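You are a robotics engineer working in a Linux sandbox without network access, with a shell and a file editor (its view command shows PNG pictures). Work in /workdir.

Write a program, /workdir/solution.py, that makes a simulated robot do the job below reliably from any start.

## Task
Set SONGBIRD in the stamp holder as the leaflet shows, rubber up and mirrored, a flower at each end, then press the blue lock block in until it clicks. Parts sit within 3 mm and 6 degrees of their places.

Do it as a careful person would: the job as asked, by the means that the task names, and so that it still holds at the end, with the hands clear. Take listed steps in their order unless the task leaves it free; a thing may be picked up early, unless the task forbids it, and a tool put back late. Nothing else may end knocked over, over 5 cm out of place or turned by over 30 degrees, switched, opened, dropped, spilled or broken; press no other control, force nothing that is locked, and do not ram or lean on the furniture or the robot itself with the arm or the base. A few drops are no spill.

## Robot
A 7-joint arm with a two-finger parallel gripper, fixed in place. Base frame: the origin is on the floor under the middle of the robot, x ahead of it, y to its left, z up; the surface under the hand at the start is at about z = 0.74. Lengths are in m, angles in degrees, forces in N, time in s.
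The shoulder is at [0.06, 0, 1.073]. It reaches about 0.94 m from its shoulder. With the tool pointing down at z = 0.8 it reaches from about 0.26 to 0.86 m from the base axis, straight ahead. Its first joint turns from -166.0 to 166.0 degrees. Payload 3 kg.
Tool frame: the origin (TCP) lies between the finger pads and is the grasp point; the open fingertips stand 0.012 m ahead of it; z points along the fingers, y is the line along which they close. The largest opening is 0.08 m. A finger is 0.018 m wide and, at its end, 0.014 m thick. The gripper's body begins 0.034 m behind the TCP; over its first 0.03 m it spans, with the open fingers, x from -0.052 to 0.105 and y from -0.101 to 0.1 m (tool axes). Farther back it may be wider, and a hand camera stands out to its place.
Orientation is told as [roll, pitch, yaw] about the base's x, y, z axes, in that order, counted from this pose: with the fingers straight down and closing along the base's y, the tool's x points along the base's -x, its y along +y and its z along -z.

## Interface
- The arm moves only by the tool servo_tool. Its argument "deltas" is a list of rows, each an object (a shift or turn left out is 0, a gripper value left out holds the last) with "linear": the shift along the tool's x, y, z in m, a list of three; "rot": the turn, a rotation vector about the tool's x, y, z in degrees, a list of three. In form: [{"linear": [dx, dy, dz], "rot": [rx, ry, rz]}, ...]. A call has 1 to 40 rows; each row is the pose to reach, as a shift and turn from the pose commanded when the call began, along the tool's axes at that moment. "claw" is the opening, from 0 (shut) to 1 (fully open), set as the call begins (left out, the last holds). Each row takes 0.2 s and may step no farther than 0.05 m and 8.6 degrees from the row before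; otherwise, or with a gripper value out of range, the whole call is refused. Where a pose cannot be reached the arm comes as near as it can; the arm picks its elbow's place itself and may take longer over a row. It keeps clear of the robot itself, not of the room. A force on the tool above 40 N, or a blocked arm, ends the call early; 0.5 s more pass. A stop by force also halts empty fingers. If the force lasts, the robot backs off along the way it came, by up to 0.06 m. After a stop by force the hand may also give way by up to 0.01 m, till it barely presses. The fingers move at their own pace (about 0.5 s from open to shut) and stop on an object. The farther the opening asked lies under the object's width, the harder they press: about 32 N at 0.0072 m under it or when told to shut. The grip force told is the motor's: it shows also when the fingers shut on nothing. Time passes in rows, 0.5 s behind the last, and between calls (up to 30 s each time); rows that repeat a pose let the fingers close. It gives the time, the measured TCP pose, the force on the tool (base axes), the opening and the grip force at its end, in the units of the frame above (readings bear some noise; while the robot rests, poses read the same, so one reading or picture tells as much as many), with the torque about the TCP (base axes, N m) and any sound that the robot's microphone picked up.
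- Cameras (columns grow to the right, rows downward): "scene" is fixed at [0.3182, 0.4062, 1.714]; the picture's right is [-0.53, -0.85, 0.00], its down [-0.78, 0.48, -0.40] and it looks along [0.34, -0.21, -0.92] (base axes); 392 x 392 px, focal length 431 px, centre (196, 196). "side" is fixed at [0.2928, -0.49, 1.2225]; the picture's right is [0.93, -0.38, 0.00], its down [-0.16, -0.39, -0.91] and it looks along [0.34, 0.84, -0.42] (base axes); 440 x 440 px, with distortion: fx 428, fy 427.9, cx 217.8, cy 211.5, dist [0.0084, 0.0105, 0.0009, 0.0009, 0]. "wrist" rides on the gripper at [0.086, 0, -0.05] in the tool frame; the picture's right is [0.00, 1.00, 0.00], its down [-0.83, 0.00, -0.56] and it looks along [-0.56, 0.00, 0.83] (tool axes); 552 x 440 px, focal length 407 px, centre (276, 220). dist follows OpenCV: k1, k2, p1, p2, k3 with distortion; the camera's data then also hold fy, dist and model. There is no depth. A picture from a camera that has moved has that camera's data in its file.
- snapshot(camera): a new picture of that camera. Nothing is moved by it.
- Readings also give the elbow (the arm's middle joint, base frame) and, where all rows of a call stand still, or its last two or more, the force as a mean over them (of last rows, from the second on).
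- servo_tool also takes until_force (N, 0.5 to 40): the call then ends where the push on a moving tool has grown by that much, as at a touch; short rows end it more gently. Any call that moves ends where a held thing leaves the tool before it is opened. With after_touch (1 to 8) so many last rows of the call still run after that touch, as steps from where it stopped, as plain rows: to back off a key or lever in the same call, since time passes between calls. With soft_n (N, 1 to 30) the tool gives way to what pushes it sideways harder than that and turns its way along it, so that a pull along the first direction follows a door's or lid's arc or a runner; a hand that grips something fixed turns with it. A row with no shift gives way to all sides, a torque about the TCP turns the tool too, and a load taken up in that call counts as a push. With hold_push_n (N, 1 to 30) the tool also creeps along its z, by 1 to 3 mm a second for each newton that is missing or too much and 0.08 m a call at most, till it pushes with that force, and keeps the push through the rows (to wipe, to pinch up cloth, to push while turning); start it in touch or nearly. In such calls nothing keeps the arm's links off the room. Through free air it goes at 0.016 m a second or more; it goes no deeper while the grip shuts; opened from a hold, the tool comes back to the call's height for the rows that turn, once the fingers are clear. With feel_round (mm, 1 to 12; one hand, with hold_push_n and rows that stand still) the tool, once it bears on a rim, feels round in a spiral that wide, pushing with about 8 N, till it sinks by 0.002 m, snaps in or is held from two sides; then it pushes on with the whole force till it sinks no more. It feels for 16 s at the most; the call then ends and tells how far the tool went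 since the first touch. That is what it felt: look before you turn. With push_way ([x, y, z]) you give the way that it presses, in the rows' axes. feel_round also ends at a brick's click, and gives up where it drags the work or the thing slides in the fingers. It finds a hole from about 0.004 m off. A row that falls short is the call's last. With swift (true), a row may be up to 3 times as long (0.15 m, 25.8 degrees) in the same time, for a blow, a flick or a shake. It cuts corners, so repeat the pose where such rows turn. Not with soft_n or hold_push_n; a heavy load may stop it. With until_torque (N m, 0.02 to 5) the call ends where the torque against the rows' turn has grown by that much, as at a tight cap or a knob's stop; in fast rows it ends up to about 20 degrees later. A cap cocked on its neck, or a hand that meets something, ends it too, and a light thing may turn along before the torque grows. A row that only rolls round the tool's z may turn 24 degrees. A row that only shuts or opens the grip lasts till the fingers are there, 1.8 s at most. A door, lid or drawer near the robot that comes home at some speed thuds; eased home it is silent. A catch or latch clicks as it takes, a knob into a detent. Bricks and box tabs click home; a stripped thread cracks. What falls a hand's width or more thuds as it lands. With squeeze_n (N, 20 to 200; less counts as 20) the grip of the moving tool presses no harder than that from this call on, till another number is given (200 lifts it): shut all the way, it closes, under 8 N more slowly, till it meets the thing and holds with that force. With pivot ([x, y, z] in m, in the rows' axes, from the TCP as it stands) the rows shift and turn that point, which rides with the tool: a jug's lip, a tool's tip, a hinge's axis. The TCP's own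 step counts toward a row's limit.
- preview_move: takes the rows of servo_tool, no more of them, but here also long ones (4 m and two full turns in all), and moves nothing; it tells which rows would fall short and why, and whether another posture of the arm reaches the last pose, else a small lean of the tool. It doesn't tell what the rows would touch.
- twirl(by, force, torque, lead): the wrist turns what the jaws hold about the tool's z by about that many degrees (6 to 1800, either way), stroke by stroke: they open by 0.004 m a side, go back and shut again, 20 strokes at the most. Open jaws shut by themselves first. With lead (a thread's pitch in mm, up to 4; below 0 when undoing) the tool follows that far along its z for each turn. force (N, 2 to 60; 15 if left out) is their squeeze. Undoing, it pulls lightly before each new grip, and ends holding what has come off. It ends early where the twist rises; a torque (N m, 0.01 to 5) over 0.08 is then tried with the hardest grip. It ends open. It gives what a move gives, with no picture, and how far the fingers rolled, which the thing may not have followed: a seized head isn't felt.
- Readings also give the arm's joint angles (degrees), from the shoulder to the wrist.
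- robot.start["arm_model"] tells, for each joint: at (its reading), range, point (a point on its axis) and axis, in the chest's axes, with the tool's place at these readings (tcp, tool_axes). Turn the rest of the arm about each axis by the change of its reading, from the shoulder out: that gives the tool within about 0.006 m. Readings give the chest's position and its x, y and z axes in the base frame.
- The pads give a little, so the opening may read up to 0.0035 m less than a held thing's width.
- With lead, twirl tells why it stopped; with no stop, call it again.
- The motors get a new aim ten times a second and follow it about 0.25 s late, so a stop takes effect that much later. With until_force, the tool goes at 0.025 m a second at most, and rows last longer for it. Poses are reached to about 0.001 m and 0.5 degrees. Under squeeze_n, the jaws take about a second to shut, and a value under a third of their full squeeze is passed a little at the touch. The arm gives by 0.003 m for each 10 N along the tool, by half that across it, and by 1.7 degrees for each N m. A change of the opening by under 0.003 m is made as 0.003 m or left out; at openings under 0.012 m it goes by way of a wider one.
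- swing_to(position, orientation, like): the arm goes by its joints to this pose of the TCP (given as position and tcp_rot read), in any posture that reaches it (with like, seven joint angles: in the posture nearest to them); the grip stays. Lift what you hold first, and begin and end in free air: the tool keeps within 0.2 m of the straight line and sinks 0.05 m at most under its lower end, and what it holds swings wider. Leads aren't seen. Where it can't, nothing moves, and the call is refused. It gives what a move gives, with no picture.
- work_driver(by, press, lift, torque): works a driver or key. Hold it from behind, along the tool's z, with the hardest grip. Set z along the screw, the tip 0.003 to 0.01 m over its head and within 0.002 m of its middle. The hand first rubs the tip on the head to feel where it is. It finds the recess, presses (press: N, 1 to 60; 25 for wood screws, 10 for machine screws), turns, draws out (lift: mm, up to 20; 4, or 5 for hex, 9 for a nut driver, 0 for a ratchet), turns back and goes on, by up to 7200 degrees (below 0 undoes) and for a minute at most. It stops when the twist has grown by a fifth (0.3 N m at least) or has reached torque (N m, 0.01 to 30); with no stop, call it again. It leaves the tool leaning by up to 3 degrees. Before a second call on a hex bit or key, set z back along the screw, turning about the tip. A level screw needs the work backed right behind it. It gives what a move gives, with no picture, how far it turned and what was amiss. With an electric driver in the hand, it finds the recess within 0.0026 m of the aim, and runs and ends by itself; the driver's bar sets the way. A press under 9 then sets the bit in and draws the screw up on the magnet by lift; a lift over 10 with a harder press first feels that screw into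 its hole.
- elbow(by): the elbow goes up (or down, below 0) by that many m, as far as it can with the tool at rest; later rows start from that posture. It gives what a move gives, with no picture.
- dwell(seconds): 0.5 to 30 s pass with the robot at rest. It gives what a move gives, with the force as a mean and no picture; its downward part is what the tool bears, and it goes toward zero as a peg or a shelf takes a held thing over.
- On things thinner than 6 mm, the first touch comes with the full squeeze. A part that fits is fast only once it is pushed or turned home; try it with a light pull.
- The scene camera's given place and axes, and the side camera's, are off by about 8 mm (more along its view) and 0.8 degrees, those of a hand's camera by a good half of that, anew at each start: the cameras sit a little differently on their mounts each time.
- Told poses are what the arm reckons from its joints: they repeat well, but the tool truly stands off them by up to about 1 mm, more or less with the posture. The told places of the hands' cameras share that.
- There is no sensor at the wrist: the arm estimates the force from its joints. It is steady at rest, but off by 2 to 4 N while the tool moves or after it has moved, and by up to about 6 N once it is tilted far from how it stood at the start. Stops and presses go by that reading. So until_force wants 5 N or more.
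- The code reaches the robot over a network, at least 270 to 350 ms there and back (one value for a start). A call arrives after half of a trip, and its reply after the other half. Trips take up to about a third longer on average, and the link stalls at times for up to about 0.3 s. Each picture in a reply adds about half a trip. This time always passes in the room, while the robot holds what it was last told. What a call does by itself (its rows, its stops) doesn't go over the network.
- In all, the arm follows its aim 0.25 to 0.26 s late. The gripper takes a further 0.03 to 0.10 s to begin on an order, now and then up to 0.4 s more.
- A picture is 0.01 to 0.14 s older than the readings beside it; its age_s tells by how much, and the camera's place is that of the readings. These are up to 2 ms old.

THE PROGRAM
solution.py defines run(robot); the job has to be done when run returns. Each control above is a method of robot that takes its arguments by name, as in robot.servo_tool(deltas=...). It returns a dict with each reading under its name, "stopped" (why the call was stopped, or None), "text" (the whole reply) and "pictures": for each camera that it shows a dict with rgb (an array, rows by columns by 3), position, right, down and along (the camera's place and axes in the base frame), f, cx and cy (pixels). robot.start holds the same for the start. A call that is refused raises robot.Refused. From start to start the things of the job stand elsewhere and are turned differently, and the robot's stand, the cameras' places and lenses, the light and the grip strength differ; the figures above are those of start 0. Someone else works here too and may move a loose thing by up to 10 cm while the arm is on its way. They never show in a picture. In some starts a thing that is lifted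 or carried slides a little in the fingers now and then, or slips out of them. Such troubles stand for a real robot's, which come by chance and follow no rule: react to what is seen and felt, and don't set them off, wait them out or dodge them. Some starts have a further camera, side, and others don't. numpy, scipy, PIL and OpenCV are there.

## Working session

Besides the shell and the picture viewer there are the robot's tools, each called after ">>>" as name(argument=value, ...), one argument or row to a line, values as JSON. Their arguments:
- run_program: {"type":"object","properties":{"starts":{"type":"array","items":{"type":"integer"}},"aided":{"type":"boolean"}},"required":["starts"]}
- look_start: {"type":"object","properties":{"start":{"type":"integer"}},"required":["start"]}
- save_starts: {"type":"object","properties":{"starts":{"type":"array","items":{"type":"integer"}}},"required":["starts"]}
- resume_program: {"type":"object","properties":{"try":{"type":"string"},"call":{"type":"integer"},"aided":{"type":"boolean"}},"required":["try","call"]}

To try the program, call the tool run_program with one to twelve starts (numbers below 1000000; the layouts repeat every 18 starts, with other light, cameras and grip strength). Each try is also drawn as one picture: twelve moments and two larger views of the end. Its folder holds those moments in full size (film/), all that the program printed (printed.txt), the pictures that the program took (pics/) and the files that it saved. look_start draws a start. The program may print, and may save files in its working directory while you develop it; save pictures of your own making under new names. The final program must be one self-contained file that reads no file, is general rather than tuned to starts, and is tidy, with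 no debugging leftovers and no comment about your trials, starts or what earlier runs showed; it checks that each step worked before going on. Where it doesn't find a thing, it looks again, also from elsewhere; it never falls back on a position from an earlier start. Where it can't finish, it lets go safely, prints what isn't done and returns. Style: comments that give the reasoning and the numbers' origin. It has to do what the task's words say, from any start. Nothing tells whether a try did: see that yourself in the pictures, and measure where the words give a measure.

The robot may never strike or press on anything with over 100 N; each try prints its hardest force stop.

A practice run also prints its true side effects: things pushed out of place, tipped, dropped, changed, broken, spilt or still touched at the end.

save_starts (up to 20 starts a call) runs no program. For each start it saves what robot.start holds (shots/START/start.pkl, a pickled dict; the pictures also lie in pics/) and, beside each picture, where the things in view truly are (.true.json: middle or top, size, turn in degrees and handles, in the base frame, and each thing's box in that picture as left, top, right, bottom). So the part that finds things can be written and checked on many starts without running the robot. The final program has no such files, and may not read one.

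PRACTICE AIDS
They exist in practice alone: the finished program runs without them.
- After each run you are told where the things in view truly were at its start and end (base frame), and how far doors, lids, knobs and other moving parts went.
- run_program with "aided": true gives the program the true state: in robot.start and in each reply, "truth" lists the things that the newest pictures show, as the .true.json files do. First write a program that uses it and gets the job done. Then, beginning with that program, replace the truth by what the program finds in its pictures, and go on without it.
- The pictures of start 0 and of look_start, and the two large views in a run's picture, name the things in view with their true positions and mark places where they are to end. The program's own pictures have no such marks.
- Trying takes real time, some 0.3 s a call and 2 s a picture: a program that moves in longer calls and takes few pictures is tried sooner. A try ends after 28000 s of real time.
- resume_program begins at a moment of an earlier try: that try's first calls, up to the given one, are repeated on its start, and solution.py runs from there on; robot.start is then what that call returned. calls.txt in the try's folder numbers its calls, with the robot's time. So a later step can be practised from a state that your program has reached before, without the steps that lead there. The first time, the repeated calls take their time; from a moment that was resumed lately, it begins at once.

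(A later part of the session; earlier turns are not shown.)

```bash
cd /workdir/dev; cat p2.py
```

```text
# ------------------------------------------------------------------------------------ pictures

class View:
    """A picture, its camera's pose (x right, y down, z ahead) and its colours sorted by thing."""

    def __init__(self, picture):
        self.rgb = picture['rgb'].astype(np.float32)
        u, _, vt = np.linalg.svd(np.array([picture[axis] for axis in ('right', 'down', 'along')]).T)
        self.told = self.cam = Pose(picture['position'], u @ vt)
        self.f = picture['f']
        self.centre = np.array([picture['cx'], picture['cy']]) - 0.5    # pixel i spans i to i + 1
        self.open = np.pad(np.ones(np.array(self.rgb.shape[:2]) - 6, np.uint8), 3)
        r, g, b = np.moveaxis(self.rgb, 2, 0)
        # Each map is high on its thing and low around it. They are sums of channels, not ratios,
        # so that blur does not shift their edges.
        self.maps = {'brass': (r + g) / 2, 'wood': r - g, 'rubber': -g, 'lock': b - g}
        # Ratios hold in light and shade. Rubber gives 0.45 here; wood, brass and the base under 0.15.
        r, g, b = np.moveaxis(cv2.GaussianBlur(self.rgb, (0, 0), 0.6), 2, 0)
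        self.red = np.clip((np.minimum(r - g, r - 2 * g + b) / (r + g + 20) - 0.1) / 0.2, 0, 1)
        self.blue = ((b - g) / (b + g + 20) > 0.09) & (b > 1.5 * r)
        self.green = ((g - r) / (g + r + 10) > 0.1) & ~self.blue

    def project(self, points, cam=None):
        cam = cam or self.cam
        q = (np.asarray(points) - cam.p) @ cam.R
        return q[..., :2] / np.maximum(q[..., 2:], MM) * self.f + self.centre

    def on_level(self, pixels, z):
        """Where the pixels' rays meet the level z."""
        flat = (np.asarray(pixels, float) - self.centre) / self.f
        rays = np.concatenate([flat, np.ones_like(flat[..., :1])], -1) @ self.cam.R.T
        return self.cam.p + rays * (z - self.cam.p[2]) / np.minimum(rays[..., 2:], -0.05)

    def sample(self, image, points):
        uv = self.project(points)
        return map_coordinates(np.asarray(image, np.float32), [uv[..., 1], uv[..., 0]], order=1)

    def shows(self, points):
        return self.sample(self.open, points) > 0.99

    def cover(self, points, margin):
        """Marks the hull of the points, grown by so many pixels, as hidden."""
        hull = cv2.convexHull(np.clip(self.project(points), -3000, 3000).astype(np.int32))
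        cv2.fillConvexPoly(self.open, hull, 0)
        cv2.polylines(self.open, [hull], True, 0, 2 * margin)

    def find_edges(self, name, points, outwards, ways, reach):
        """Searches across the given edge points, so many pixels each way, for the steepest fall of
        that map (with no name, for any change of colour). Gives the spots, the normals, the falls."""
        uv = self.project(points)
        way = unit(self.project(points + 0.1 * MM * ways) - uv)
        normal = np.c_[way[:, 1], -way[:, 0]]
        normal *= np.sign(np.sum(normal * (self.project(points + 0.1 * MM * outwards) - uv), 1))[:, None]
        steps = np.arange(-reach - 1.5, reach + 1.6, 0.5)
        spots = (uv[:, None, None] + steps[:, None, None] * normal[:, None, None]
                 + np.array([[-1.0], [0.0], [1.0]]) * way[:, None, None])

        def fall_of(image):
            across = map_coordinates(image, [spots[..., 1], spots[..., 0]], order=1, mode='nearest').mean(2)
            return -2 * gaussian_filter1d(across, 1.3, order=1, axis=1, mode='nearest')

        fall = fall_of(self.maps[name]) if name else np.sqrt(sum(fall_of(self.rgb[..., c]) ** 2 for c in range(3)))
        i, each = fall[:, 3:-3].argmax(1) + 3, np.arange(len(points))
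        a, b, c = fall[each, i - 1], fall[each, i], fall[each, i + 1]
        peak = steps[i] + 0.5 * np.clip(0.5 * (a - c) / np.minimum(a - 2 * b + c, -1e-6), -1, 1)
        return uv + peak[:, None] * normal, normal, b


# An edge set is (map's name, points, outward normals, directions), in the thing's own frame.

def unhidden(edges, view, pose, others, share=0.995):
    """The part of an edge set that is in the picture and not behind one of the other boxes."""
    name, points, outwards, ways = edges
    beside = pose(points + 0.7 * MM * outwards)
    keep = view.shows(beside)
    for box in others:
        keep &= ~box.cuts(view.cam.p, beside, share)
    return name, points[keep], outwards[keep], ways[keep]


def rim_edges(others=()):
    """The brass rim's outer edge: in any light, brass is brighter than the base and its own flank."""
    points, ways = along_loop(rectangle(*RIM_HALF), 2.5 * MM)
    return lambda view, pose: [unhidden(('brass', points, np.cross(ways, UP), ways), view, pose, others)]


def block_edges(kind, others=(), on_mat=True, body=True):
    """A block's outline against what lies behind it, and its rubber's outline against the wood.
    On the mat, the parts of the outline that have one of the other boxes behind them are left out."""
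    shape = SHAPES[kind]

    def edges(view, pose):
        eye, sets = pose.inv()(view.cam.p), []
        if body:
            points, ways = along_loop(shape.body[hull_of(view, pose(shape.body))], 2 * MM)
            # Seen from low down, the rubber hides part of the far edge.
            bare = (points[:, 2] < HALF_HEIGHT - MM) | (view.sample(view.red, pose(points)) < 0.5)
            points, ways = points[bare], ways[bare]
            outwards = unit(np.cross(ways, points - eye))
            outwards *= np.sign(np.sum(outwards * points, 1))[:, None]
            name = 'lock' if kind == 'lock' else 'wood' if on_mat else None
            sets.append(unhidden((name, points, outwards, ways), view, pose, others, np.inf if on_mat else 0.995))
        if shape.loops and unit(eye - RUBBER_TOP * UP)[2] > 0.1:
            # Where the rubber's dark flank faces the camera, its outline is the flank's foot.
            points, outwards = shape.glyph.copy(), np.cross(shape.glyph_way, UP)
            points[np.sum((eye - points) * outwards, 1) > 0, 2] = HALF_HEIGHT
            sets.append(unhidden(('rubber', points, outwards, shape.glyph_way), view, pose, others))
        return sets
    return edges


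def held_edges(kind, others):
    """The edges of a block in the fingers: as above, and the creases between its faces in view.
    These stand in for the rubber, which may be out of the picture."""
    outline, half = block_edges(kind, others, on_mat=False), SHAPES[kind].half - 0.2 * MM

    def edges(view, pose):
        eye, sets = pose.inv()(view.cam.p), outline(view, pose)
        for axis, way in enumerate(np.eye(3)):
            corner = np.sign(eye) * half * (1 - way)
            if np.sum(abs(eye) > half + 5 * MM, where=way == 0) == 2:
                points = corner + np.outer(np.arange(2 * MM - half[axis], half[axis] - MM, 2 * MM), way)
                outwards = np.tile(unit(np.cross(way, eye - corner)), (len(points), 1))
                sets.append(unhidden((None, points, outwards, np.tile(way, (len(points), 1))), view, pose, others, 0.95))
        return sets
    return edges


def fit(pose, edges_of, views, reaches, spread, axes=np.eye(3), mount=None):
    """Moves a pose until the thing's edges lie on those in the views.

    reaches are the search widths (pixels) of the rounds, spread how far off the first guess may be
    (mm and degrees, in the given axes). With a mount, the camera's error is fitted too. Gives the
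    pose, the mount and, for each edge set, the share of its points that lie on an edge.
    """
    guess, free = pose, 6 if mount is None else 12
    # The mount's spread is the robot's stated one: some 5 mm and half a degree.
    stiffness = (np.r_[spread, 5, 5, 5, 0.5, 0.5, 0.5] * np.tile(np.repeat([MM, DEG], 3), 2))[:free] ** -2.0

    def moved(step):
        return pose.nudged(step[:6], axes), mount and mount.nudged(step[6:], np.eye(3))

    def misses(at, seat):
        return [np.sum((view.project(at(points), seat and view.told @ seat) - spots) * normals, 1)
                for view, points, spots, normals, _ in found]

    for reach in reaches:
        found = []
        for view in views:
            view.cam = view.told @ mount if mount else view.cam
            for name, points, outwards, ways in edges_of(view, pose):
                if len(points):
                    found.append((view, points, *view.find_edges(
                        name, pose(points), outwards @ pose.R.T, ways @ pose.R.T, reach)))
        if not found:
            return guess, mount, np.zeros(1)
        strong = np.concatenate([falls > 4 for *_, falls in found])     # grain alone stays under 4
        for _ in range(3):
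            miss = np.concatenate(misses(pose, mount))
            slopes = np.array([np.concatenate(misses(*moved(e))) - miss for e in np.eye(free) * 1e-6]).T / 1e-6
            weights = strong / (1 + (miss / max(reach / 4, 0.6)) ** 2)
            drift = guess.step_to(pose, axes)
            if mount:
                drift = np.r_[drift, Pose().step_to(mount, np.eye(3))]
            pose, mount = moved(-np.linalg.solve(slopes.T @ (slopes * weights[:, None]) + np.diag(stiffness),
                                                 slopes.T @ (weights * miss) + stiffness * drift))
    # A point lies on an edge if it is within 1.2 pixels or, close up, the shapes' own 0.4 mm of it.
    support = [np.mean((abs(miss) < max(1.2, 0.4 * MM * view.f / norm(pose.p - view.cam.p))) & (falls > 4))
               for miss, (view, *_, falls) in zip(misses(pose, mount), found)]
    return pose, mount, np.array(support)


def overlap(view, image, polygons, around):
    """How well a painted shape matches an image of shares (0 to 1), judged within the hull of some
    points: shared area over joint area. polygons are lists of 3-D loops, each list painted even-odd."""
    around = view.project(around)
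    low = np.maximum(around.min(0).astype(int) - 1, 0)
    high = np.minimum(around.max(0).astype(int) + 3, image.shape[::-1])
    if (high - low).min() < 2:
        return 0.0
    window = np.s_[low[1]:high[1], low[0]:high[0]]
    fine = np.zeros(3 * (high - low)[::-1], np.uint8)
    for loops in polygons:
        cv2.fillPoly(fine, [np.round(((view.project(c) - low) * 3 + 1) * 8).astype(np.int32) for c in loops],
                     255, shift=3)
    painted = cv2.resize(fine, tuple(high - low), interpolation=cv2.INTER_AREA) / 255
    judged = cv2.fillConvexPoly(np.zeros(painted.shape, np.uint8),
                                cv2.convexHull(np.round(around - low).astype(np.int32)), 1) * view.open[window]
    seen = image[window].astype(float)
    return np.sum(np.minimum(painted, seen) * judged) / max(np.sum(np.maximum(painted, seen) * judged), 1)


def hull_of(view, points):
    """Those of the points that make their outline in the picture, in order."""
    return cv2.convexHull(view.project(points).astype(np.float32), returnPoints=False)[:, 0]


def colour_match(view, kind, pose, around=None):
    """How well the picture's blue matches the lock's outline, or its red that block's rubber,
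    flanks included. It is judged close around that, or else within the given points."""
    shape = SHAPES[kind]
    if kind == 'lock':
        body = pose(shape.body)
        image, polygons, close = view.blue, [[body[hull_of(view, body)]]], pose(1.35 * shape.body)
    else:
        polygons = [[pose(loop - depth * UP) for loop in shape.loops] for depth in (0, 0.8 * MM, 1.5 * MM)]
        image = view.red
        close = pose(np.concatenate([rectangle(*shape.half[:2] + 0.5 * MM, z) for z in (HALF_HEIGHT, RUBBER_TOP)]))
    return overlap(view, image, polygons, close if around is None else around)


PATCH = np.stack([*np.meshgrid(*[np.arange(-16, 16.1, 0.8) * MM] * 2), np.zeros((41, 41))], -1)


def glyph_patterns():
    """Each glyph at each 6 degrees, painted on PATCH about its centroid, for a first guess."""
    guesses, patterns = [], []
    for kind in GLYPHS:
        for yaw in range(0, 360, 6):
            R = turn('z', yaw)
            fine = cv2.fillPoly(np.zeros((164, 164), np.uint8), [
                np.round((loop @ R.T)[:, :2] / (0.2 * MM) + 81.5).astype(np.int32) for loop in SHAPES[kind].loops], 255)
            middle = np.argwhere(fine).mean(0)[::-1] - 81.5
            fine = np.roll(fine, -np.round(middle).astype(int), (1, 0))
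            pattern = cv2.GaussianBlur(cv2.resize(fine, (41, 41), interpolation=cv2.INTER_AREA) / 255, (0, 0), 0.9)
            patterns.append(unit((pattern - pattern.mean()).ravel()))
            guesses.append((kind, Pose([*(-middle * 0.2 * MM), 0], R)))
    return guesses, np.array(patterns, np.float32)


GLYPH_GUESSES, GLYPH_PATTERNS = glyph_patterns()
# A block stands flat on a known level. Its size in the picture would tell its height only to 1 %.
STANDING = (5, 5, 0.1, 0.1, 0.1, 15)


def blobs(view, mask, z, smallest, largest):
    """The patches of a mask that are whole in the picture and of that area (mm^2, across the line
    of sight) if they lie at the level z. Gives each one's mask and its middle on that level."""
    count, labels, stats, middles = cv2.connectedComponentsWithStats(mask.astype(np.uint8))
    cut = np.unique(labels[view.open == 0])
    for label in range(1, count):
        middle = view.on_level(middles[label], z)
        ray = (middle - view.cam.p) @ view.cam.R
        area = stats[label, cv2.CC_STAT_AREA] * (ray[2] / view.f / MM) ** 2 * unit(ray)[2]
        if label not in cut and smallest < area < largest:
            yield labels == label, middle


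def read_glyph(view, mask, middle, others):
    """The standing block whose rubber makes that red patch, or None."""
    red = view.red * cv2.dilate(mask.astype(np.uint8), np.ones((3, 3), np.uint8))
    patch = view.sample(red, middle + PATCH)
    if patch.sum() < 20:
        return None
    middle = middle + np.tensordot(patch, PATCH) / patch.sum()
    patch = view.sample(red, middle + PATCH)
    likeness = GLYPH_PATTERNS @ unit((patch - patch.mean()).ravel())
    tried, best, best_score = [], None, 0
    for i in np.argsort(-likeness)[:60]:
        kind, offset = GLYPH_GUESSES[i]
        if likeness[i] < max(likeness.max() - 0.15, 0.55) or len(tried) == 5:
            break
        period = 180 if kind in ('I', 'N', 'O', 'flower') else 360
        if any(k == kind and abs(wrap((yaw - offset.yaw) * 360 / period)) < 50 for k, yaw in tried):
            continue
        tried.append((kind, offset.yaw))
        guess = offset.shifted(middle - (RUBBER_TOP - 0.8 * MM) * UP)
        scale = view.f * MM / norm(middle - view.cam.p)
        pose, _, support = fit(guess, block_edges(kind, others), [view], (1 + scale, 1.5, 1.5), STANDING)
        match = colour_match(view, kind, pose)
        # The body's outline has a say too: it alone tells which way a flower's block runs.
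        score = match + 0.3 * support.mean()
        if match > 0.65 and support[-1] > 0.55 and score > best_score:
            best, best_score = Block(kind, pose, seen_from=norm(pose.p - view.cam.p)), score
    return best


def read_foot(view, block, others):
    """Looks for the small letter on the block's end faces and turns its pose to suit."""
    for side in (-1, 1):
        face = block.pose(grid(np.arange(-3.6, 3.7, 0.4), [13 * side], np.arange(-5, 8.1, 0.4)) * MM)
        facing = unit(view.cam.p - face.mean(0)) @ block.pose.R[:, 1] * side
        # The print's strokes are 1 mm wide and blur away under about 0.9 pixels to the mm.
        if facing * view.f * MM / norm(view.cam.p - block.pose.p) < 0.9 or not view.shows(face).all():
            continue
        if any(box.cuts(view.cam.p, face, 1).any() for box in others):
            continue
        shade = view.sample(view.rgb[..., 0], face).reshape(19, -1)
        dip = 1 - np.percentile(shade / np.percentile(shade, 80, axis=0), 4)
        if not 0.15 < dip < 0.3:
            if (dip >= 0.3) == (side > 0):
                block.pose = block.pose @ Pose(R=turn('z', 180))
            block.sure = True
    return block


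def read_lock(view, _, middle, others):
    """The standing lock block that makes that blue patch, or None."""
    guesses = [Pose(middle, turn('z', yaw)) for yaw in range(0, 180, 5)]
    first = max(guesses, key=lambda pose: colour_match(view, 'lock', pose))
    best, best_score = None, 0
    for yaw in (0, 90):
        pose, _, support = fit(first @ Pose(R=turn('z', yaw)), block_edges('lock', others), [view],
                               (6, 3, 1.5, 1.5), STANDING)
        score = colour_match(view, 'lock', pose) + 0.3 * support.mean()
        if support.mean() > 0.7 and score > best_score:
            best, best_score = Block('lock', pose, seen_from=norm(pose.p - view.cam.p)), score
    return best


def level_grid(middle, yaw, half, cell):
    """Points on a level square about the middle; the first index runs along the yaw."""
    steps = np.arange(-half, half + cell / 2, cell)
    flat = np.stack([*np.meshgrid(steps, steps, indexing='ij'), np.zeros((len(steps),) * 2)], -1)
    return Pose(middle, turn('z', yaw))(flat)


def find_mat(views, z, cell):
    """The pose of the mat-sized rectangle that holds the most green and the least else."""
    def votes(points):
        seen = sum(view.shows(points) * 1.0 for view in views)
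        green = sum(view.sample(view.green * view.open, points) for view in views)
        # Arm and parts hide some green, so its absence counts for less than its presence.
        return np.where(seen > 0, 1.5 * green / np.maximum(seen, 1) - 0.5, 0).astype(np.float32)

    points = level_grid([0.5, 0, z], 0, 1.0, 5 * MM)
    patches = cv2.morphologyEx((votes(points) > 0.25).astype(np.uint8), cv2.MORPH_OPEN, np.ones((5, 5), np.uint8))
    count, labels, stats, _ = cv2.connectedComponentsWithStats(patches)
    if count < 2 or stats[1:, cv2.CC_STAT_AREA].max() * (5 * MM) ** 2 < 0.05:
        return None
    green = points[labels == 1 + stats[1:, cv2.CC_STAT_AREA].argmax()]
    _, sides, yaw = cv2.minAreaRect((green[:, :2] / MM).astype(np.float32))
    yaw += 90 * (sides[0] > sides[1])
    middle = green.mean(0)
    yaw += 180 * (turn('z', yaw)[:, 0] @ middle < 0)
    size = tuple(2 * int(round(half / cell)) + 1 for half in MAT_HALF[::-1])
    best, best_sum = None, -np.inf
    for way in yaw + np.arange(-1.5, 1.6, 0.5):
        points = level_grid(middle, way, 0.6, cell)
        sums = cv2.boxFilter(votes(points), -1, size, borderType=cv2.BORDER_CONSTANT)
        if sums.max() > best_sum:
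            best, best_sum = Pose(points[np.unravel_index(sums.argmax(), sums.shape)], turn('z', way)), sums.max()
    return best


def find_holder(view, z):
    """The holder's pose from one picture that shows its whole rim, or None: a bright frame of the
    rim's size with dark on all four sides, and the blue label at one corner."""
    cell, guesses = 2 * MM, []
    bright = np.log(view.maps['brass'] + 10)
    middle = view.on_level(view.centre, z)
    for yaw in range(0, 180, 3):
        points = level_grid(middle, yaw, 0.3, cell)
        top, seen = view.sample(bright, points), view.shows(points)
        steps = []
        for axis, band in ((0, (2, 15)), (1, (90, 2))):
            mean = cv2.blur(top, band[::-1])
            for side in (-1, 1):
                inside, outside = (side * int(round((RIM_HALF[axis] + d) / cell)) for d in (-3 * MM, 4 * MM))
                steps.append(np.where(np.roll(seen, -outside, axis),
                                      np.roll(mean, -inside, axis) - np.roll(mean, -outside, axis), -1))
        score = np.min(steps, 0) + np.mean(steps, 0)
        guesses.append((score.max(), Pose(points[np.unravel_index(score.argmax(), score.shape)], turn('z', yaw))))
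    for _, guess in sorted(guesses, key=lambda scored: -scored[0])[:5]:
        pose, _, support = fit(guess, rim_edges(), [view], (8, 5, 3, 1.5, 1.5), (10, 10, 15, 3, 3, 5))
        ends = [pose, pose @ Pose(R=turn('z', 180))]
        blue = [view.sample(view.blue, end(LABEL)).mean() for end in ends]
        if support.mean() > 0.75 and abs(blue[0] - blue[1]) > 0.12:
            return ends[int(np.argmax(blue))]
    return None
```

```bash
cd /workdir/dev; cat p3.py
```

```text
# ------------------------------------------------------------------------------------ the arm

TOOL_DOWN = np.diag([-1.0, 1.0, -1.0])
SHOULDER = np.array([0.06, 0.0, 1.073])
FULL_OPENING, FINGER_TIP, FINGER_HALF = 0.08, 12 * MM, 9 * MM


def finger_boxes(tool, opening):
    """Each finger's tip as the robot's data give it, and its shank, which flares outwards."""
    half = opening / 2
    return [Box(tool @ Pose(R=turn('z', way)), low, high) for way in (0, 180) for low, high in (
        ((-FINGER_HALF, half, -8 * MM), (FINGER_HALF, half + 14.5 * MM, FINGER_TIP)),
        ((-11 * MM, half + 2 * MM, -34 * MM), (11 * MM, half + 26 * MM, -8 * MM)))]


def body_boxes(tool):
    """The gripper's bar, the box and the camera on its two sides, and the wrist, with 2 mm to spare."""
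    return [Box(tool, np.array(low) * MM, np.array(high) * MM) for low, high in (
        ((-22, -103, -60), (22, 103, -32)), ((-34, -104, -110), (34, 104, -55)),
        ((-54, -19, -80), (0, 19, -32)), ((0, -16, -100), (107, 16, -32)), ((-80, -80, -260), (80, 80, -110)))]


def least_gap(boxes, others):
    """The least room between any of the boxes and any of the others, by separating axes."""
    (pa, Ra, ha), (pb, Rb, hb) = ([np.array(column) for column in zip(*((b.pose.p, b.pose.R.T, b.half) for b in group))]
                                  for group in (boxes, others))
    shape = (len(boxes), len(others), 3, 3)
    Ra, Rb = np.broadcast_to(Ra[:, None], shape), np.broadcast_to(Rb[None], shape)
    crossed = np.cross(Ra[:, :, :, None], Rb[:, :, None]).reshape(*shape[:2], 9, 3)
    axes = np.concatenate([Ra, Rb, np.where(norm(crossed)[..., None] > 1e-3, unit(crossed), UP)], 2)
    gaps = (abs(np.einsum('abkx,abx->abk', axes, pb[None] - pa[:, None]))
            - np.einsum('abki,ai->abk', abs(axes @ Ra.swapaxes(2, 3)), ha)
            - np.einsum('abki,bi->abk', abs(axes @ Rb.swapaxes(2, 3)), hb))
    return gaps.max(2).min()


def bearing(point):
    return np.arctan2(point[1], point[0] - SHOULDER[0]) / DEG


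def lean_and_yaw(tool):
    """Splits the tool's turn into a lean (rotation vector) and a yaw, counted as the last joint runs."""
    axis = np.cross(-UP, tool.R[:, 2])
    lean = unit(axis) * np.arctan2(norm(axis), -tool.R[2, 2])
    middle = bearing(tool.p) + 45       # the last joint's range, -209 to 119, has its middle there
    return lean, middle + wrap(Pose(R=spin(-lean) @ tool.R @ TOOL_DOWN).yaw - middle)


def stretch(tool):
    """From shoulder to wrist. The wrist lies 0.207 m behind the TCP and 0.088 m off the tool's axis."""
    way = tool.p - 0.207 * tool.R[:, 2] - SHOULDER
    along = way @ tool.R[:, 2]
    return np.hypot(along, norm(way - along * tool.R[:, 2]) - 0.088)


def reachable(tool):
    """The arm's links span 0.719 m. The last joint turns 164 degrees either way from its middle,
    of which the elbow's own swing may use up some 25."""
    return 0.3 < stretch(tool) < 0.71 and abs(lean_and_yaw(tool)[1] - bearing(tool.p) - 45) < 138


def between(start, goal, step):
    """Poses from start (left out) to goal, at most that step and 8 degrees apart."""
    (lean_a, yaw_a), (lean_b, yaw_b) = lean_and_yaw(start), lean_and_yaw(goal)
    degrees = abs(yaw_b - yaw_a) + norm(lean_b - lean_a) / DEG
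    count = max(1, int(np.ceil(max(norm(goal.p - start.p) / step, degrees / 8))))
    return [Pose(start.p + (goal.p - start.p) * k,
                 spin(lean_a + (lean_b - lean_a) * k) @ turn('z', yaw_a + (yaw_b - yaw_a) * k) @ TOOL_DOWN)
            for k in np.arange(1, count + 1) / count]


class Arm:
    """Moves the tool to poses in the base frame and takes the wrist camera's pictures."""

    def __init__(self, robot):
        self.robot = robot
        self.clicked = False        # whether a snap was heard since this was last cleared
        self.take(robot.start)
        self.aim = self.pose
        self.mount = Pose()         # the wrist camera's true pose, seen from its told one
        self.calibrated = False
        self.first_seat = self.seat = self.pose.inv() @ View(robot.start['pictures']['wrist']).told
        self.seat_steps = []

    def take(self, reading):
        self.reading = reading
        self.pose = Pose(reading['position'], turn('xyz', reading['tcp_rot']) @ TOOL_DOWN)
        self.opening = reading['grip_width']
        self.clicked |= any(word in str(reading.get('heard')) for word in ('snap', 'click'))

    def run(self, poses, **options):
        """Goes through the poses and rests there. Gives the reason if the move was stopped."""
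        poses = poses + poses[-1:]
        for first in range(0, len(poses), 40):
            part = poses[first:first + 40]
            steps = [self.aim.step_to(pose, self.aim.R) for pose in part]
            self.take(self.robot.servo_tool(deltas=[
                {'linear': step[:3].tolist(), 'rot': (step[3:] / DEG).tolist()} for step in steps], **options))
            log('   move', fmt(part[-1]), options or '', 'err', part[-1].step_to(self.pose, np.eye(3)) / np.repeat([MM, DEG], 3), 't', self.reading['t'], 'F', self.reading['force'], 'w', self.opening, 'J', np.array(self.reading['joint angles']).round().astype(int), self.reading['stopped'] or '', extras(self.reading))  # DEV
            # Rows count from the pose last commanded, which is not told. The joints stick up to
            # 0.5 mm off it, so it is tracked by reckoning and drawn only partly to the readings.
            if self.reading['stopped'] or not self.pose.near(part[-1], 4 * MM, 2):
                self.aim = self.pose
                return self.reading['stopped'] or 'the arm fell short'
            self.aim = part[-1].nudged(0.3 * part[-1].step_to(self.pose, np.eye(3)), np.eye(3))
        return None

    def move(self, goal, step=0.04, **options):
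        return self.run(between(self.aim, goal, step), **options)

    def grip(self, opening):
        self.run([self.aim], claw=float(np.clip(opening / FULL_OPENING, 0, 1)))

    def push(self, force, **options):
        """Pushes along the fingers with that force for two seconds."""
        self.take(self.robot.servo_tool(deltas=[{}] * 10, hold_push_n=force, **options))
        log('   push', force, options or '', fmt(self.pose), 'F', self.reading.get('mean force'), self.reading['stopped'] or '', extras(self.reading))  # DEV
        self.aim = self.pose

    def look(self):
        """A wrist picture. Its tool is the TCP's pose when it was taken."""
        view = View(self.robot.snapshot(camera='wrist')['pictures']['wrist'])
        # The camera's pose is told more finely than the tool's, so the tool's is taken from it.
        self.seat_steps.append(self.first_seat.step_to(self.pose.inv() @ view.told, np.eye(3)))
        self.seat = self.first_seat.nudged(np.median(self.seat_steps, 0), np.eye(3))
        view.tool, view.cam = view.told @ self.seat.inv(), view.told @ self.mount
        log('   look', keep(view, self))  # DEV
        return view
```

```bash
cd /workdir/dev; sed -n 1,360p p4.py
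```

```text
# ------------------------------------------------------------------------------------ the job

class Job:
    """What is known of the bench, and the steps of the work."""

    def __init__(self, robot):
        self.arm = Arm(robot)
        self.mat = self.holder = None
        self.holder_home = None     # where the holder lay before the robot shifted it
        self.loose = []         # the blocks that lie about
        self.row = []           # the parts that are set, with their poses in the holder's frame
        self.held = None        # the block in the fingers, with its pose in the tool's frame
        self.gripped = None     # that pose as it was when gripped, or after its last slide

    # ---------------------------------------------------------------- room

    def level_at(self, point):
        """The height of what a block would stand on there: the mat or the table."""
        on_mat = np.all(abs(self.mat.inv()(point)[:2]) < MAT_HALF)
        return self.mat.p[2] - (0 if on_mat else MAT_THICKNESS)

    def leaflet_box(self):
        # The scene camera alone places the mat only to about 30 mm.
        foot = LEAFLET_FOOT - [0 if self.arm.calibrated else 30 * MM, 0, 0]
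        return Box(self.mat @ Pose(foot, turn('y', LEAFLET_LEAN)), (0, -1, -0.1), (0.5, 1, 0.32))

    def holder_boxes(self):
        return [Box(self.holder, BASE_LOW, BASE_HIGH),
                Box(self.holder, (-RIM_HALF[0], -RIM_HALF[1], BASE_HIGH[2]), (*RIM_HALF, 0))]

    def past_edge(self, points):
        """How far the points lie past the mat's near edge; below 0 they are over the bare table."""
        return self.mat.inv()(points)[..., 0] + MAT_HALF[0]

    def row_boxes(self):
        return [part.shape.box(self.holder @ part.pose) for part in self.row]

    def held_boxes(self, tool):
        return [self.held.shape.box(tool @ self.held.pose)] if self.held else []

    def obstacles(self, but=None):
        return [Box(self.mat, (-2, -2, -1), (2, 2, -MAT_THICKNESS)), self.leaflet_box(),
                Box(self.mat, (-MAT_HALF[0], -MAT_HALF[1], -1), (*MAT_HALF, 0)),
                *(Box(self.mat, *rail) for rail in RAILS), *self.holder_boxes(), *self.row_boxes(),
                *(block.box for block in self.loose if block is not but)]

    def hand_boxes(self, tool, opening):
        return finger_boxes(tool, opening) + body_boxes(tool)

    def headroom(self, tool):
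        """How far hand and load are above the level for travel: 9 mm over a filled holder."""
        top = self.mat.p[2] + 44 * MM
        if self.holder:
            top = max(top, self.holder(rectangle(*RIM_HALF, 16 * MM))[:, 2].max())
        boxes = self.hand_boxes(tool, self.arm.opening) + self.held_boxes(tool)
        return min(box.pose.p[2] - abs(box.pose.R[2]) @ box.half for box in boxes) - top - 9 * MM

    def above(self, tool):
        """The pose, raised to the level for travel if it is lower."""
        return tool.shifted(max(0, -self.headroom(tool)) * UP)

    def off_leaflet(self, tool):
        return least_gap(self.hand_boxes(tool, FULL_OPENING), [self.leaflet_box()]) > 2 * MM

    def route(self, goal):
        """A way through free air to the goal: straight, or else drawn back from the leaflet."""
        start = self.above(self.arm.aim)
        for back in (0, 0.03, 0.06, 0.1, 0.15):
            away = -back * self.mat.R[:, 0]
            corners = [start, start.shifted(away), goal.shifted(away), goal] if back else [start, goal]
            poses = [self.above(pose) for a, b in zip(corners, corners[1:]) for pose in between(a, b, 0.035)]
            if all(self.off_leaflet(pose) and stretch(pose) < 0.714 for pose in poses[:-1]):
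                return [start] + poses if norm(start.p - self.arm.aim.p) > MM else poses
        raise Trouble('found no free way')

    def follow(self, corners, step=0.04, **options):
        """Moves straight from corner to corner, minding what is held. Gives why it stopped, if so."""
        corners = [self.arm.aim] + corners
        stopped = self.arm.run([pose for a, b in zip(corners, corners[1:]) for pose in between(a, b, step)], **options)
        if self.held and self.arm.opening < self.width_held() - 4 * MM:
            kind, self.held = self.held.kind, None
            raise Trouble(f'{kind} slipped out of the fingers')
        return stopped

    def travel(self, goal, **options):
        for _ in range(2):
            stopped = self.follow(self.route(goal), 0.045, **options)
            if not stopped:
                return
        raise Trouble(f'a move was stopped: {stopped}')

    def lower(self, tool):
        """Goes down to the pose, or till the force grows by 8 N. A stop takes 0.25 s, so the last
        4 mm, where a touch is due, are done at 4 mm a second. Gives why it stopped, if so."""
        near = tool.shifted(4 * MM * UP)
        return self.follow([near], 3 * MM, until_force=8) or self.follow([tool], 0.8 * MM, until_force=8)

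    def width_held(self):
        return 2 * abs(self.held.pose.R[1]) @ self.held.shape.half

    # ---------------------------------------------------------------- looking

    def look(self):
        """A wrist picture with the fingers masked, and what they hold measured and masked."""
        view = self.arm.look()
        if self.held:
            self.measure_held(view)
        for box in finger_boxes(view.tool, self.arm.opening) + self.held_boxes(view.tool):
            view.cover(box.corners(), 5 if self.arm.calibrated else 45)     # a mount 10 mm off: 45 pixels
        return view

    def measure_held(self, view):
        """Measures how the block sits in the fingers. Its distance from the camera shows poorly, so
        it is taken to sit as it was gripped unless another pose fits clearly better: first one that
        has slid up or down, and only if none fits, one that has slid aside or swung."""
        tool, kind = view.tool, self.held.kind
        edges = held_edges(kind, self.row_boxes() + self.holder_boxes())

        def fitted(aside, down, swing):
            guess = tool @ self.gripped.nudged(np.array([aside * MM, 0, 0, 0, swing * DEG, 0]), np.eye(3))
            pose, _, support = fit(guess.shifted(-down * MM * UP), edges, [view], (6, 3, 1.5),
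                                   (0.3, 0.5, 1, 0.2, 0.15 + abs(swing) / 5, 0.5), tool.R)
            return colour_match(view, kind, pose) + support[0] / 2 + support[1:].sum() / 4, tool.inv() @ pose

        score, self.held.pose = fitted(0, 0, 0)
        for guesses, margin in ((grid([0], (-4, -2, 2, 4, 6, 8, 10), [0]), 0.08),
                                (grid((-3, 0, 3), (-3, 0, 3, 6, 9), (0, -10, 10, -20, 20)), 0.4)):
            best, pose = max((fitted(*guess) for guess in guesses), key=lambda found: found[0])
            log('   searched', round(score, 2), round(best, 2), self.gripped.step_to(pose, np.eye(3)) / np.repeat([MM, DEG], 3)) if best > score + margin else None  # DEV
            if best > score + margin:
                score, self.held.pose = best, pose
                self.gripped = pose
            if score > 1.2:     # a true fit scores about 1.5
                break
        log('held', round(score, 2), self.gripped.step_to(self.held.pose, np.eye(3)) / np.repeat([MM, DEG], 3), fmt(self.held.pose))  # DEV

    def look_at(self, target, distance, yaw=None, pitch=30, merit=None):
        """Takes a picture of the target from the reachable pose nearest to that yaw (else the present
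        one) and pitch. The camera looks straight down at a pitch of 34; 0 has the fingers plumb."""
        yaw = lean_and_yaw(self.arm.aim)[1] if yaw is None else yaw
        # The fingers hide the picture's foot, so the target is put 6 degrees over its middle.
        ahead = (self.arm.seat @ self.arm.mount)(distance * np.array([0, -0.1, 1]))
        choices = []
        for way, lean in grid(yaw + np.arange(-180, 180, 15), (30, 20, 10, 0, -10, -20)):
            R = turn('yz', [lean, way]) @ TOOL_DOWN
            tool = Pose(target - R @ ahead, R)
            if reachable(tool):
                cost = abs(lean_and_yaw(tool)[1] - yaw) / 10 + abs(lean - pitch)
                choices.append((cost - (merit(tool(self.arm.seat.p)) if merit else 0), tool))
        for _, tool in sorted(choices, key=lambda choice: choice[0]):
            if self.headroom(tool) >= 0 and self.off_leaflet(tool):
                self.travel(tool)
                return self.look()
        raise Trouble('found no place to look from')

    def locate_mat(self):
        """Finds the mat roughly, by the scene camera, or failing that by the wrist camera."""
        z = TABLE_Z + MAT_THICKNESS
        for camera in ('scene', 'wrist', 'scene'):
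            self.mat = find_mat([View(self.arm.robot.snapshot(camera=camera)['pictures'][camera])], z, 5 * MM)
            if self.mat:
                return
            # The arm may be in the way: swing it aside, level, about the base.
            self.arm.move(Pose(R=turn('z', -25 * np.sign(self.arm.aim.p[1]))) @ self.arm.aim)
        raise Trouble('found no mat')

    def locate_holder(self):
        """Searches for the holder, first where it was or at the mat's near edge, then all around."""
        spots = [self.mat([x, y, 0]) for x, y in ((-0.11, 0), (0, 0), (-0.11, 0.2), (-0.11, -0.2), (-0.25, 0))]
        for pitch, (spot, way) in zip(itertools.cycle((30, 15)), itertools.product(
                ([self.holder.p] if self.holder else []) + spots, (0, 90))):
            view = self.look_at(spot, 0.38, bearing(spot) + way, pitch)
            found = find_holder(view, self.mat.p[2] - BASE_LOW[2])
            log('holder found', fmt(found))  # DEV
            if found:
                if not (self.holder and found.near(self.holder, 20 * MM, 10)):
                    self.holder_home = found
                self.holder = found
                return view
        raise Trouble('found no holder')

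    def calibrate(self):
        """Finds the camera's true seat: the one with which views from all round agree on the rim."""
        views = [self.locate_holder()]
        mount, holder = self.arm.mount, self.holder
        for way, pitch in ((-70, 0), (-30, 30), (20, 0), (70, 30), (120, 0), (170, 30)):
            views.append(self.look_at(holder.p, 0.25, bearing(holder.p) + way, pitch))
            holder, mount, support = fit(holder, rim_edges(), views, (24, 14, 8, 4, 2, 2), (10, 10, 10, 3, 3, 3),
                                         mount=mount)
            log('calibrate', fmt(holder), Pose().step_to(mount, np.eye(3)) / np.repeat([MM, DEG], 3), support)  # DEV
        if support.min() < 0.7:
            raise Trouble('the views of the holder do not agree')
        self.holder = self.holder_home = holder
        self.arm.mount = mount
        if holder.tilt < 0.7:       # lying flat, it tells the mat's level
            self.mat = self.mat.at_height(holder.p[2] + BASE_LOW[2])
        return views

    def scan(self, view):
        """Brings the list of loose blocks up to date with a picture. Gives those that it shows."""
        fixed = self.holder_boxes() + self.row_boxes()
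        seen = []
        for reader, mask, height, areas in ((read_glyph, view.red > 0.5, 25 * MM, (30, 330)),
                                            (read_lock, view.blue, 12 * MM, (400, 1300))):
            for patch, middle in blobs(view, mask, self.mat.p[2] + height, *areas):
                middle = view.on_level(view.project(middle), self.level_at(middle) + height)
                if self.leaflet_box().distance(middle) < 0 or any(box.cuts(view.cam.p, middle, 1) for box in fixed):
                    continue
                others = fixed + [block.box for block in self.loose if norm(block.pose.p - middle) > 22 * MM]
                block = reader(view, patch, middle, others)
                if block:
                    seen.append(self.note(read_foot(view, block, others) if block.kind in TWO_WAY else block))
        # A block whose place now shows bare mat has been moved.
        for block in [block for block in self.loose if block not in seen]:
            spots = block.pose(grid((-0.6, 0, 0.6), (-0.6, 0, 0.6), [0.5]) * block.shape.half)
            if np.mean(view.sample(view.green * view.open, spots)) > 0.6:
                log('gone', block.kind, fmt(block.pose))  # DEV
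                self.loose.remove(block)
        log('scan', ' '.join(f'{b.kind}{"" if b.sure else "?"}{miss(b)}' for b in seen))  # DEV
        return seen

    def note(self, block):
        """Enters a sighting. Gives the entry, which keeps the closer look if the block has not moved."""
        flipped = block.pose @ Pose(R=turn('z', 180))
        for known in self.loose:
            if known.kind == block.kind and norm(known.pose.p - block.pose.p) < 12 * MM:
                if not block.sure and known.pose.near(flipped, 12 * MM, 25):
                    block.pose = flipped
                sure = block.sure or (known.sure and known.pose.near(block.pose, 12 * MM, 25))
                if block.seen_from < known.seen_from + 0.03 or not known.pose.near(block.pose, 3 * MM, 6):
                    known.pose, known.seen_from = block.pose, block.seen_from
                known.sure = sure
                return known
        # There is one block of each kind but the flower, and no two blocks share a place.
        self.loose = [known for known in self.loose if norm(known.pose.p - block.pose.p) >= 12 * MM
                      and (known.kind != block.kind or block.kind == 'flower')] + [block]
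        return block

    def missing(self):
        """The kinds still needed that have not been found."""
        have = [block.kind for block in self.loose]
        need = ROW[len(self.row):]
        return [kind for kind in set(need) if need.count(kind) > have.count(kind)]

    def survey(self, views=()):
        """Looks the mat over. While a part is missing, looks again from other sides and around it."""
        views = list(views)
        side = 1 if self.mat.inv()(self.arm.aim.p)[1] > 0 else -1
        for y in side * np.array([0.3, 0.1, -0.1, -0.3]):
            spot = self.mat([0.04, y, 0])
            views.append(self.look_at(spot, 0.3, bearing(spot)))
        if not self.arm.calibrated:
            self.mat = find_mat(views, self.mat.p[2], 2 * MM) or self.mat
            self.arm.calibrated = True
            log('mat', fmt(self.mat))  # DEV
        for view in views:
            self.scan(view)
        for x, way in ((0.08, 60), (-0.08, 0), (0.08, -60), (-0.22, 90)):
            side = -side
            for y in side * np.array([0.38, 0.19, 0, -0.19, -0.38]):
                if not self.missing():
                    return
                log('missing', self.missing())  # DEV
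                spot = self.mat([x, y, 0])
                self.scan(self.look_at(spot, 0.24, bearing(spot) + way))

    def find_foot(self, block):
        """Looks at the end faces of a block that could be either way round."""
        others = self.holder_boxes() + [other.box for other in self.loose if other is not block]
        eyes = []

        def merit(eye):
            side = np.sign(block.pose.inv()(eye)[1])
            face = block.pose(grid((-4, 4), [13.5 * side], (-5, 8)) * MM)
            hidden = any(box.cuts(eye, face, 1).any() for box in others)
            again = any(norm(eye - old) < 0.05 for old in eyes)
            return 200 * (abs(unit(eye - block.pose.p) @ block.pose.R[:, 1]) - hidden - again)

        while not block.sure and block in self.loose and len(eyes) < 3:
            view = self.look_at(block.pose.p, 0.19, pitch=0, merit=merit)
            eyes.append(view.cam.p)
            self.scan(view)

    def track_holder(self, views, reaches, spread):
        """Refits the holder's pose to new pictures, if it is about where it was."""
        pose, _, support = fit(self.holder, rim_edges(self.row_boxes()), views, reaches, spread, self.holder.R)
        log('holder', self.holder.step_to(pose, self.holder.R) / np.repeat([MM, DEG], 3), support, fmt(pose))  # DEV
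        if support.min() < 0.75:
            return False
        self.holder = pose
        return True

    def view_holder(self):
        """Two views of the holder, to which its pose has been fitted. They stand 15 degrees to either
        side of it: that gives the height of both long edges, and the parts hide neither."""
        for _ in range(3):
            sides = sorted(self.holder(grid([0], (-0.07, 0.07), [0])), key=lambda spot: norm(spot - self.arm.aim.p))
            views = [self.look_at(spot, 0.28) for spot in sides]
            if self.track_holder(views, (12, 8, 4, 2, 1.5), (5, 5, 5, 3, 3, 3)):
                return views
            self.locate_holder()
        raise Trouble('lost sight of the holder')

    def check_row(self):
        """Measures where the holder and each part of the row stand. From the first part that is
        missing or off its place, the parts count as loose again."""
        views = self.view_holder()
        sound = len(self.row)
        found = []
        for index, part in enumerate(self.row):
            is_lock = part.kind == 'lock'
            edges = block_edges(part.kind, self.holder_boxes()[1:] * is_lock, on_mat=False, body=is_lock)
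            fits = [fit(self.holder @ part.pose.shifted([along * MM, 0, 0]), edges, views, (4, 2, 1.5),
                        (2, 1, 2, 0.5, 0.5, 1), self.holder.R) for along in (0, 3)]
            pose, _, support = max(fits, key=lambda fitted: fitted[2].mean())
            match = max(colour_match(view, part.kind, pose) for view in views)
            part.pose = self.holder.inv() @ pose
            off = place_in_row(index).step_to(part.pose, np.eye(3))
            log('  row', part.kind, off / np.repeat([MM, DEG], 3), support, round(match, 2))  # DEV
            found.append(match > 0.5 and support.max() > 0.6)
            # The task allows 3 mm and 6 degrees; the rest is left for the error of measuring. The
            # lock stands up to 2 mm high till it is pressed.
            if not (found[-1] and norm(off[:2]) < 2.5 * MM and abs(off[2]) < (4 if is_lock else 2.5) * MM
                    and norm(off[3:]) < 4 * DEG):
                sound = min(sound, index)
        log('ROW BAD from', sound) if sound < len(self.row) else None  # DEV
        self.loose += [Block(part.kind, self.holder @ part.pose, True)
                       for part, is_there in zip(self.row[sound:], found[sound:]) if is_there]
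        del self.row[sound:]
        self.scan(views[1])

    # ---------------------------------------------------------------- picking up and putting down

    def overhang(self, held):
        """How far the fingers stand out past the face of a part held like that towards its neighbour."""
        tips = held.inv()(grid((-FINGER_HALF, FINGER_HALF), [0], (-8 * MM, FINGER_TIP)))
        return max(0, -SHAPES[ROW[len(self.row)]].half[0] - tips[:, 0].min()) if self.row else 0

    def fits_in_row(self, held):
        """Whether a part held like that (pose in the tool's frame) can be lowered into its place."""
        tool = self.holder @ place_in_row(len(self.row)) @ held.inv()
        return (reachable(tool) and reachable(self.above(tool)) and self.off_leaflet(tool)
                and norm(lean_and_yaw(tool)[0]) < 15 * DEG and abs(held.R[1, 1]) > 0.99 and self.overhang(held) < 2.5 * MM
                and least_gap(finger_boxes(tool, 2 * HALF_LENGTH), self.holder_boxes()) > -MM)

    def room_for(self, tool, width, block):
        """The widest opening up to 4 mm a side with which the hand is clear there, and the room left."""
        obstacles = self.obstacles(but=block)
        if not (reachable(tool) and reachable(self.above(tool)) and least_gap(body_boxes(tool), obstacles) > MM):
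            return None
        for side in (4 * MM, 3 * MM, 2 * MM):
            gap = least_gap(finger_boxes(tool, width + 2 * side), obstacles)
            if gap > 0.6 * side:
                return width + 2 * side, min(side, gap)
        return None

    def setting_grip(self, block, pose):
        """The best grip from which the block at that pose goes straight into the row, or None.
```

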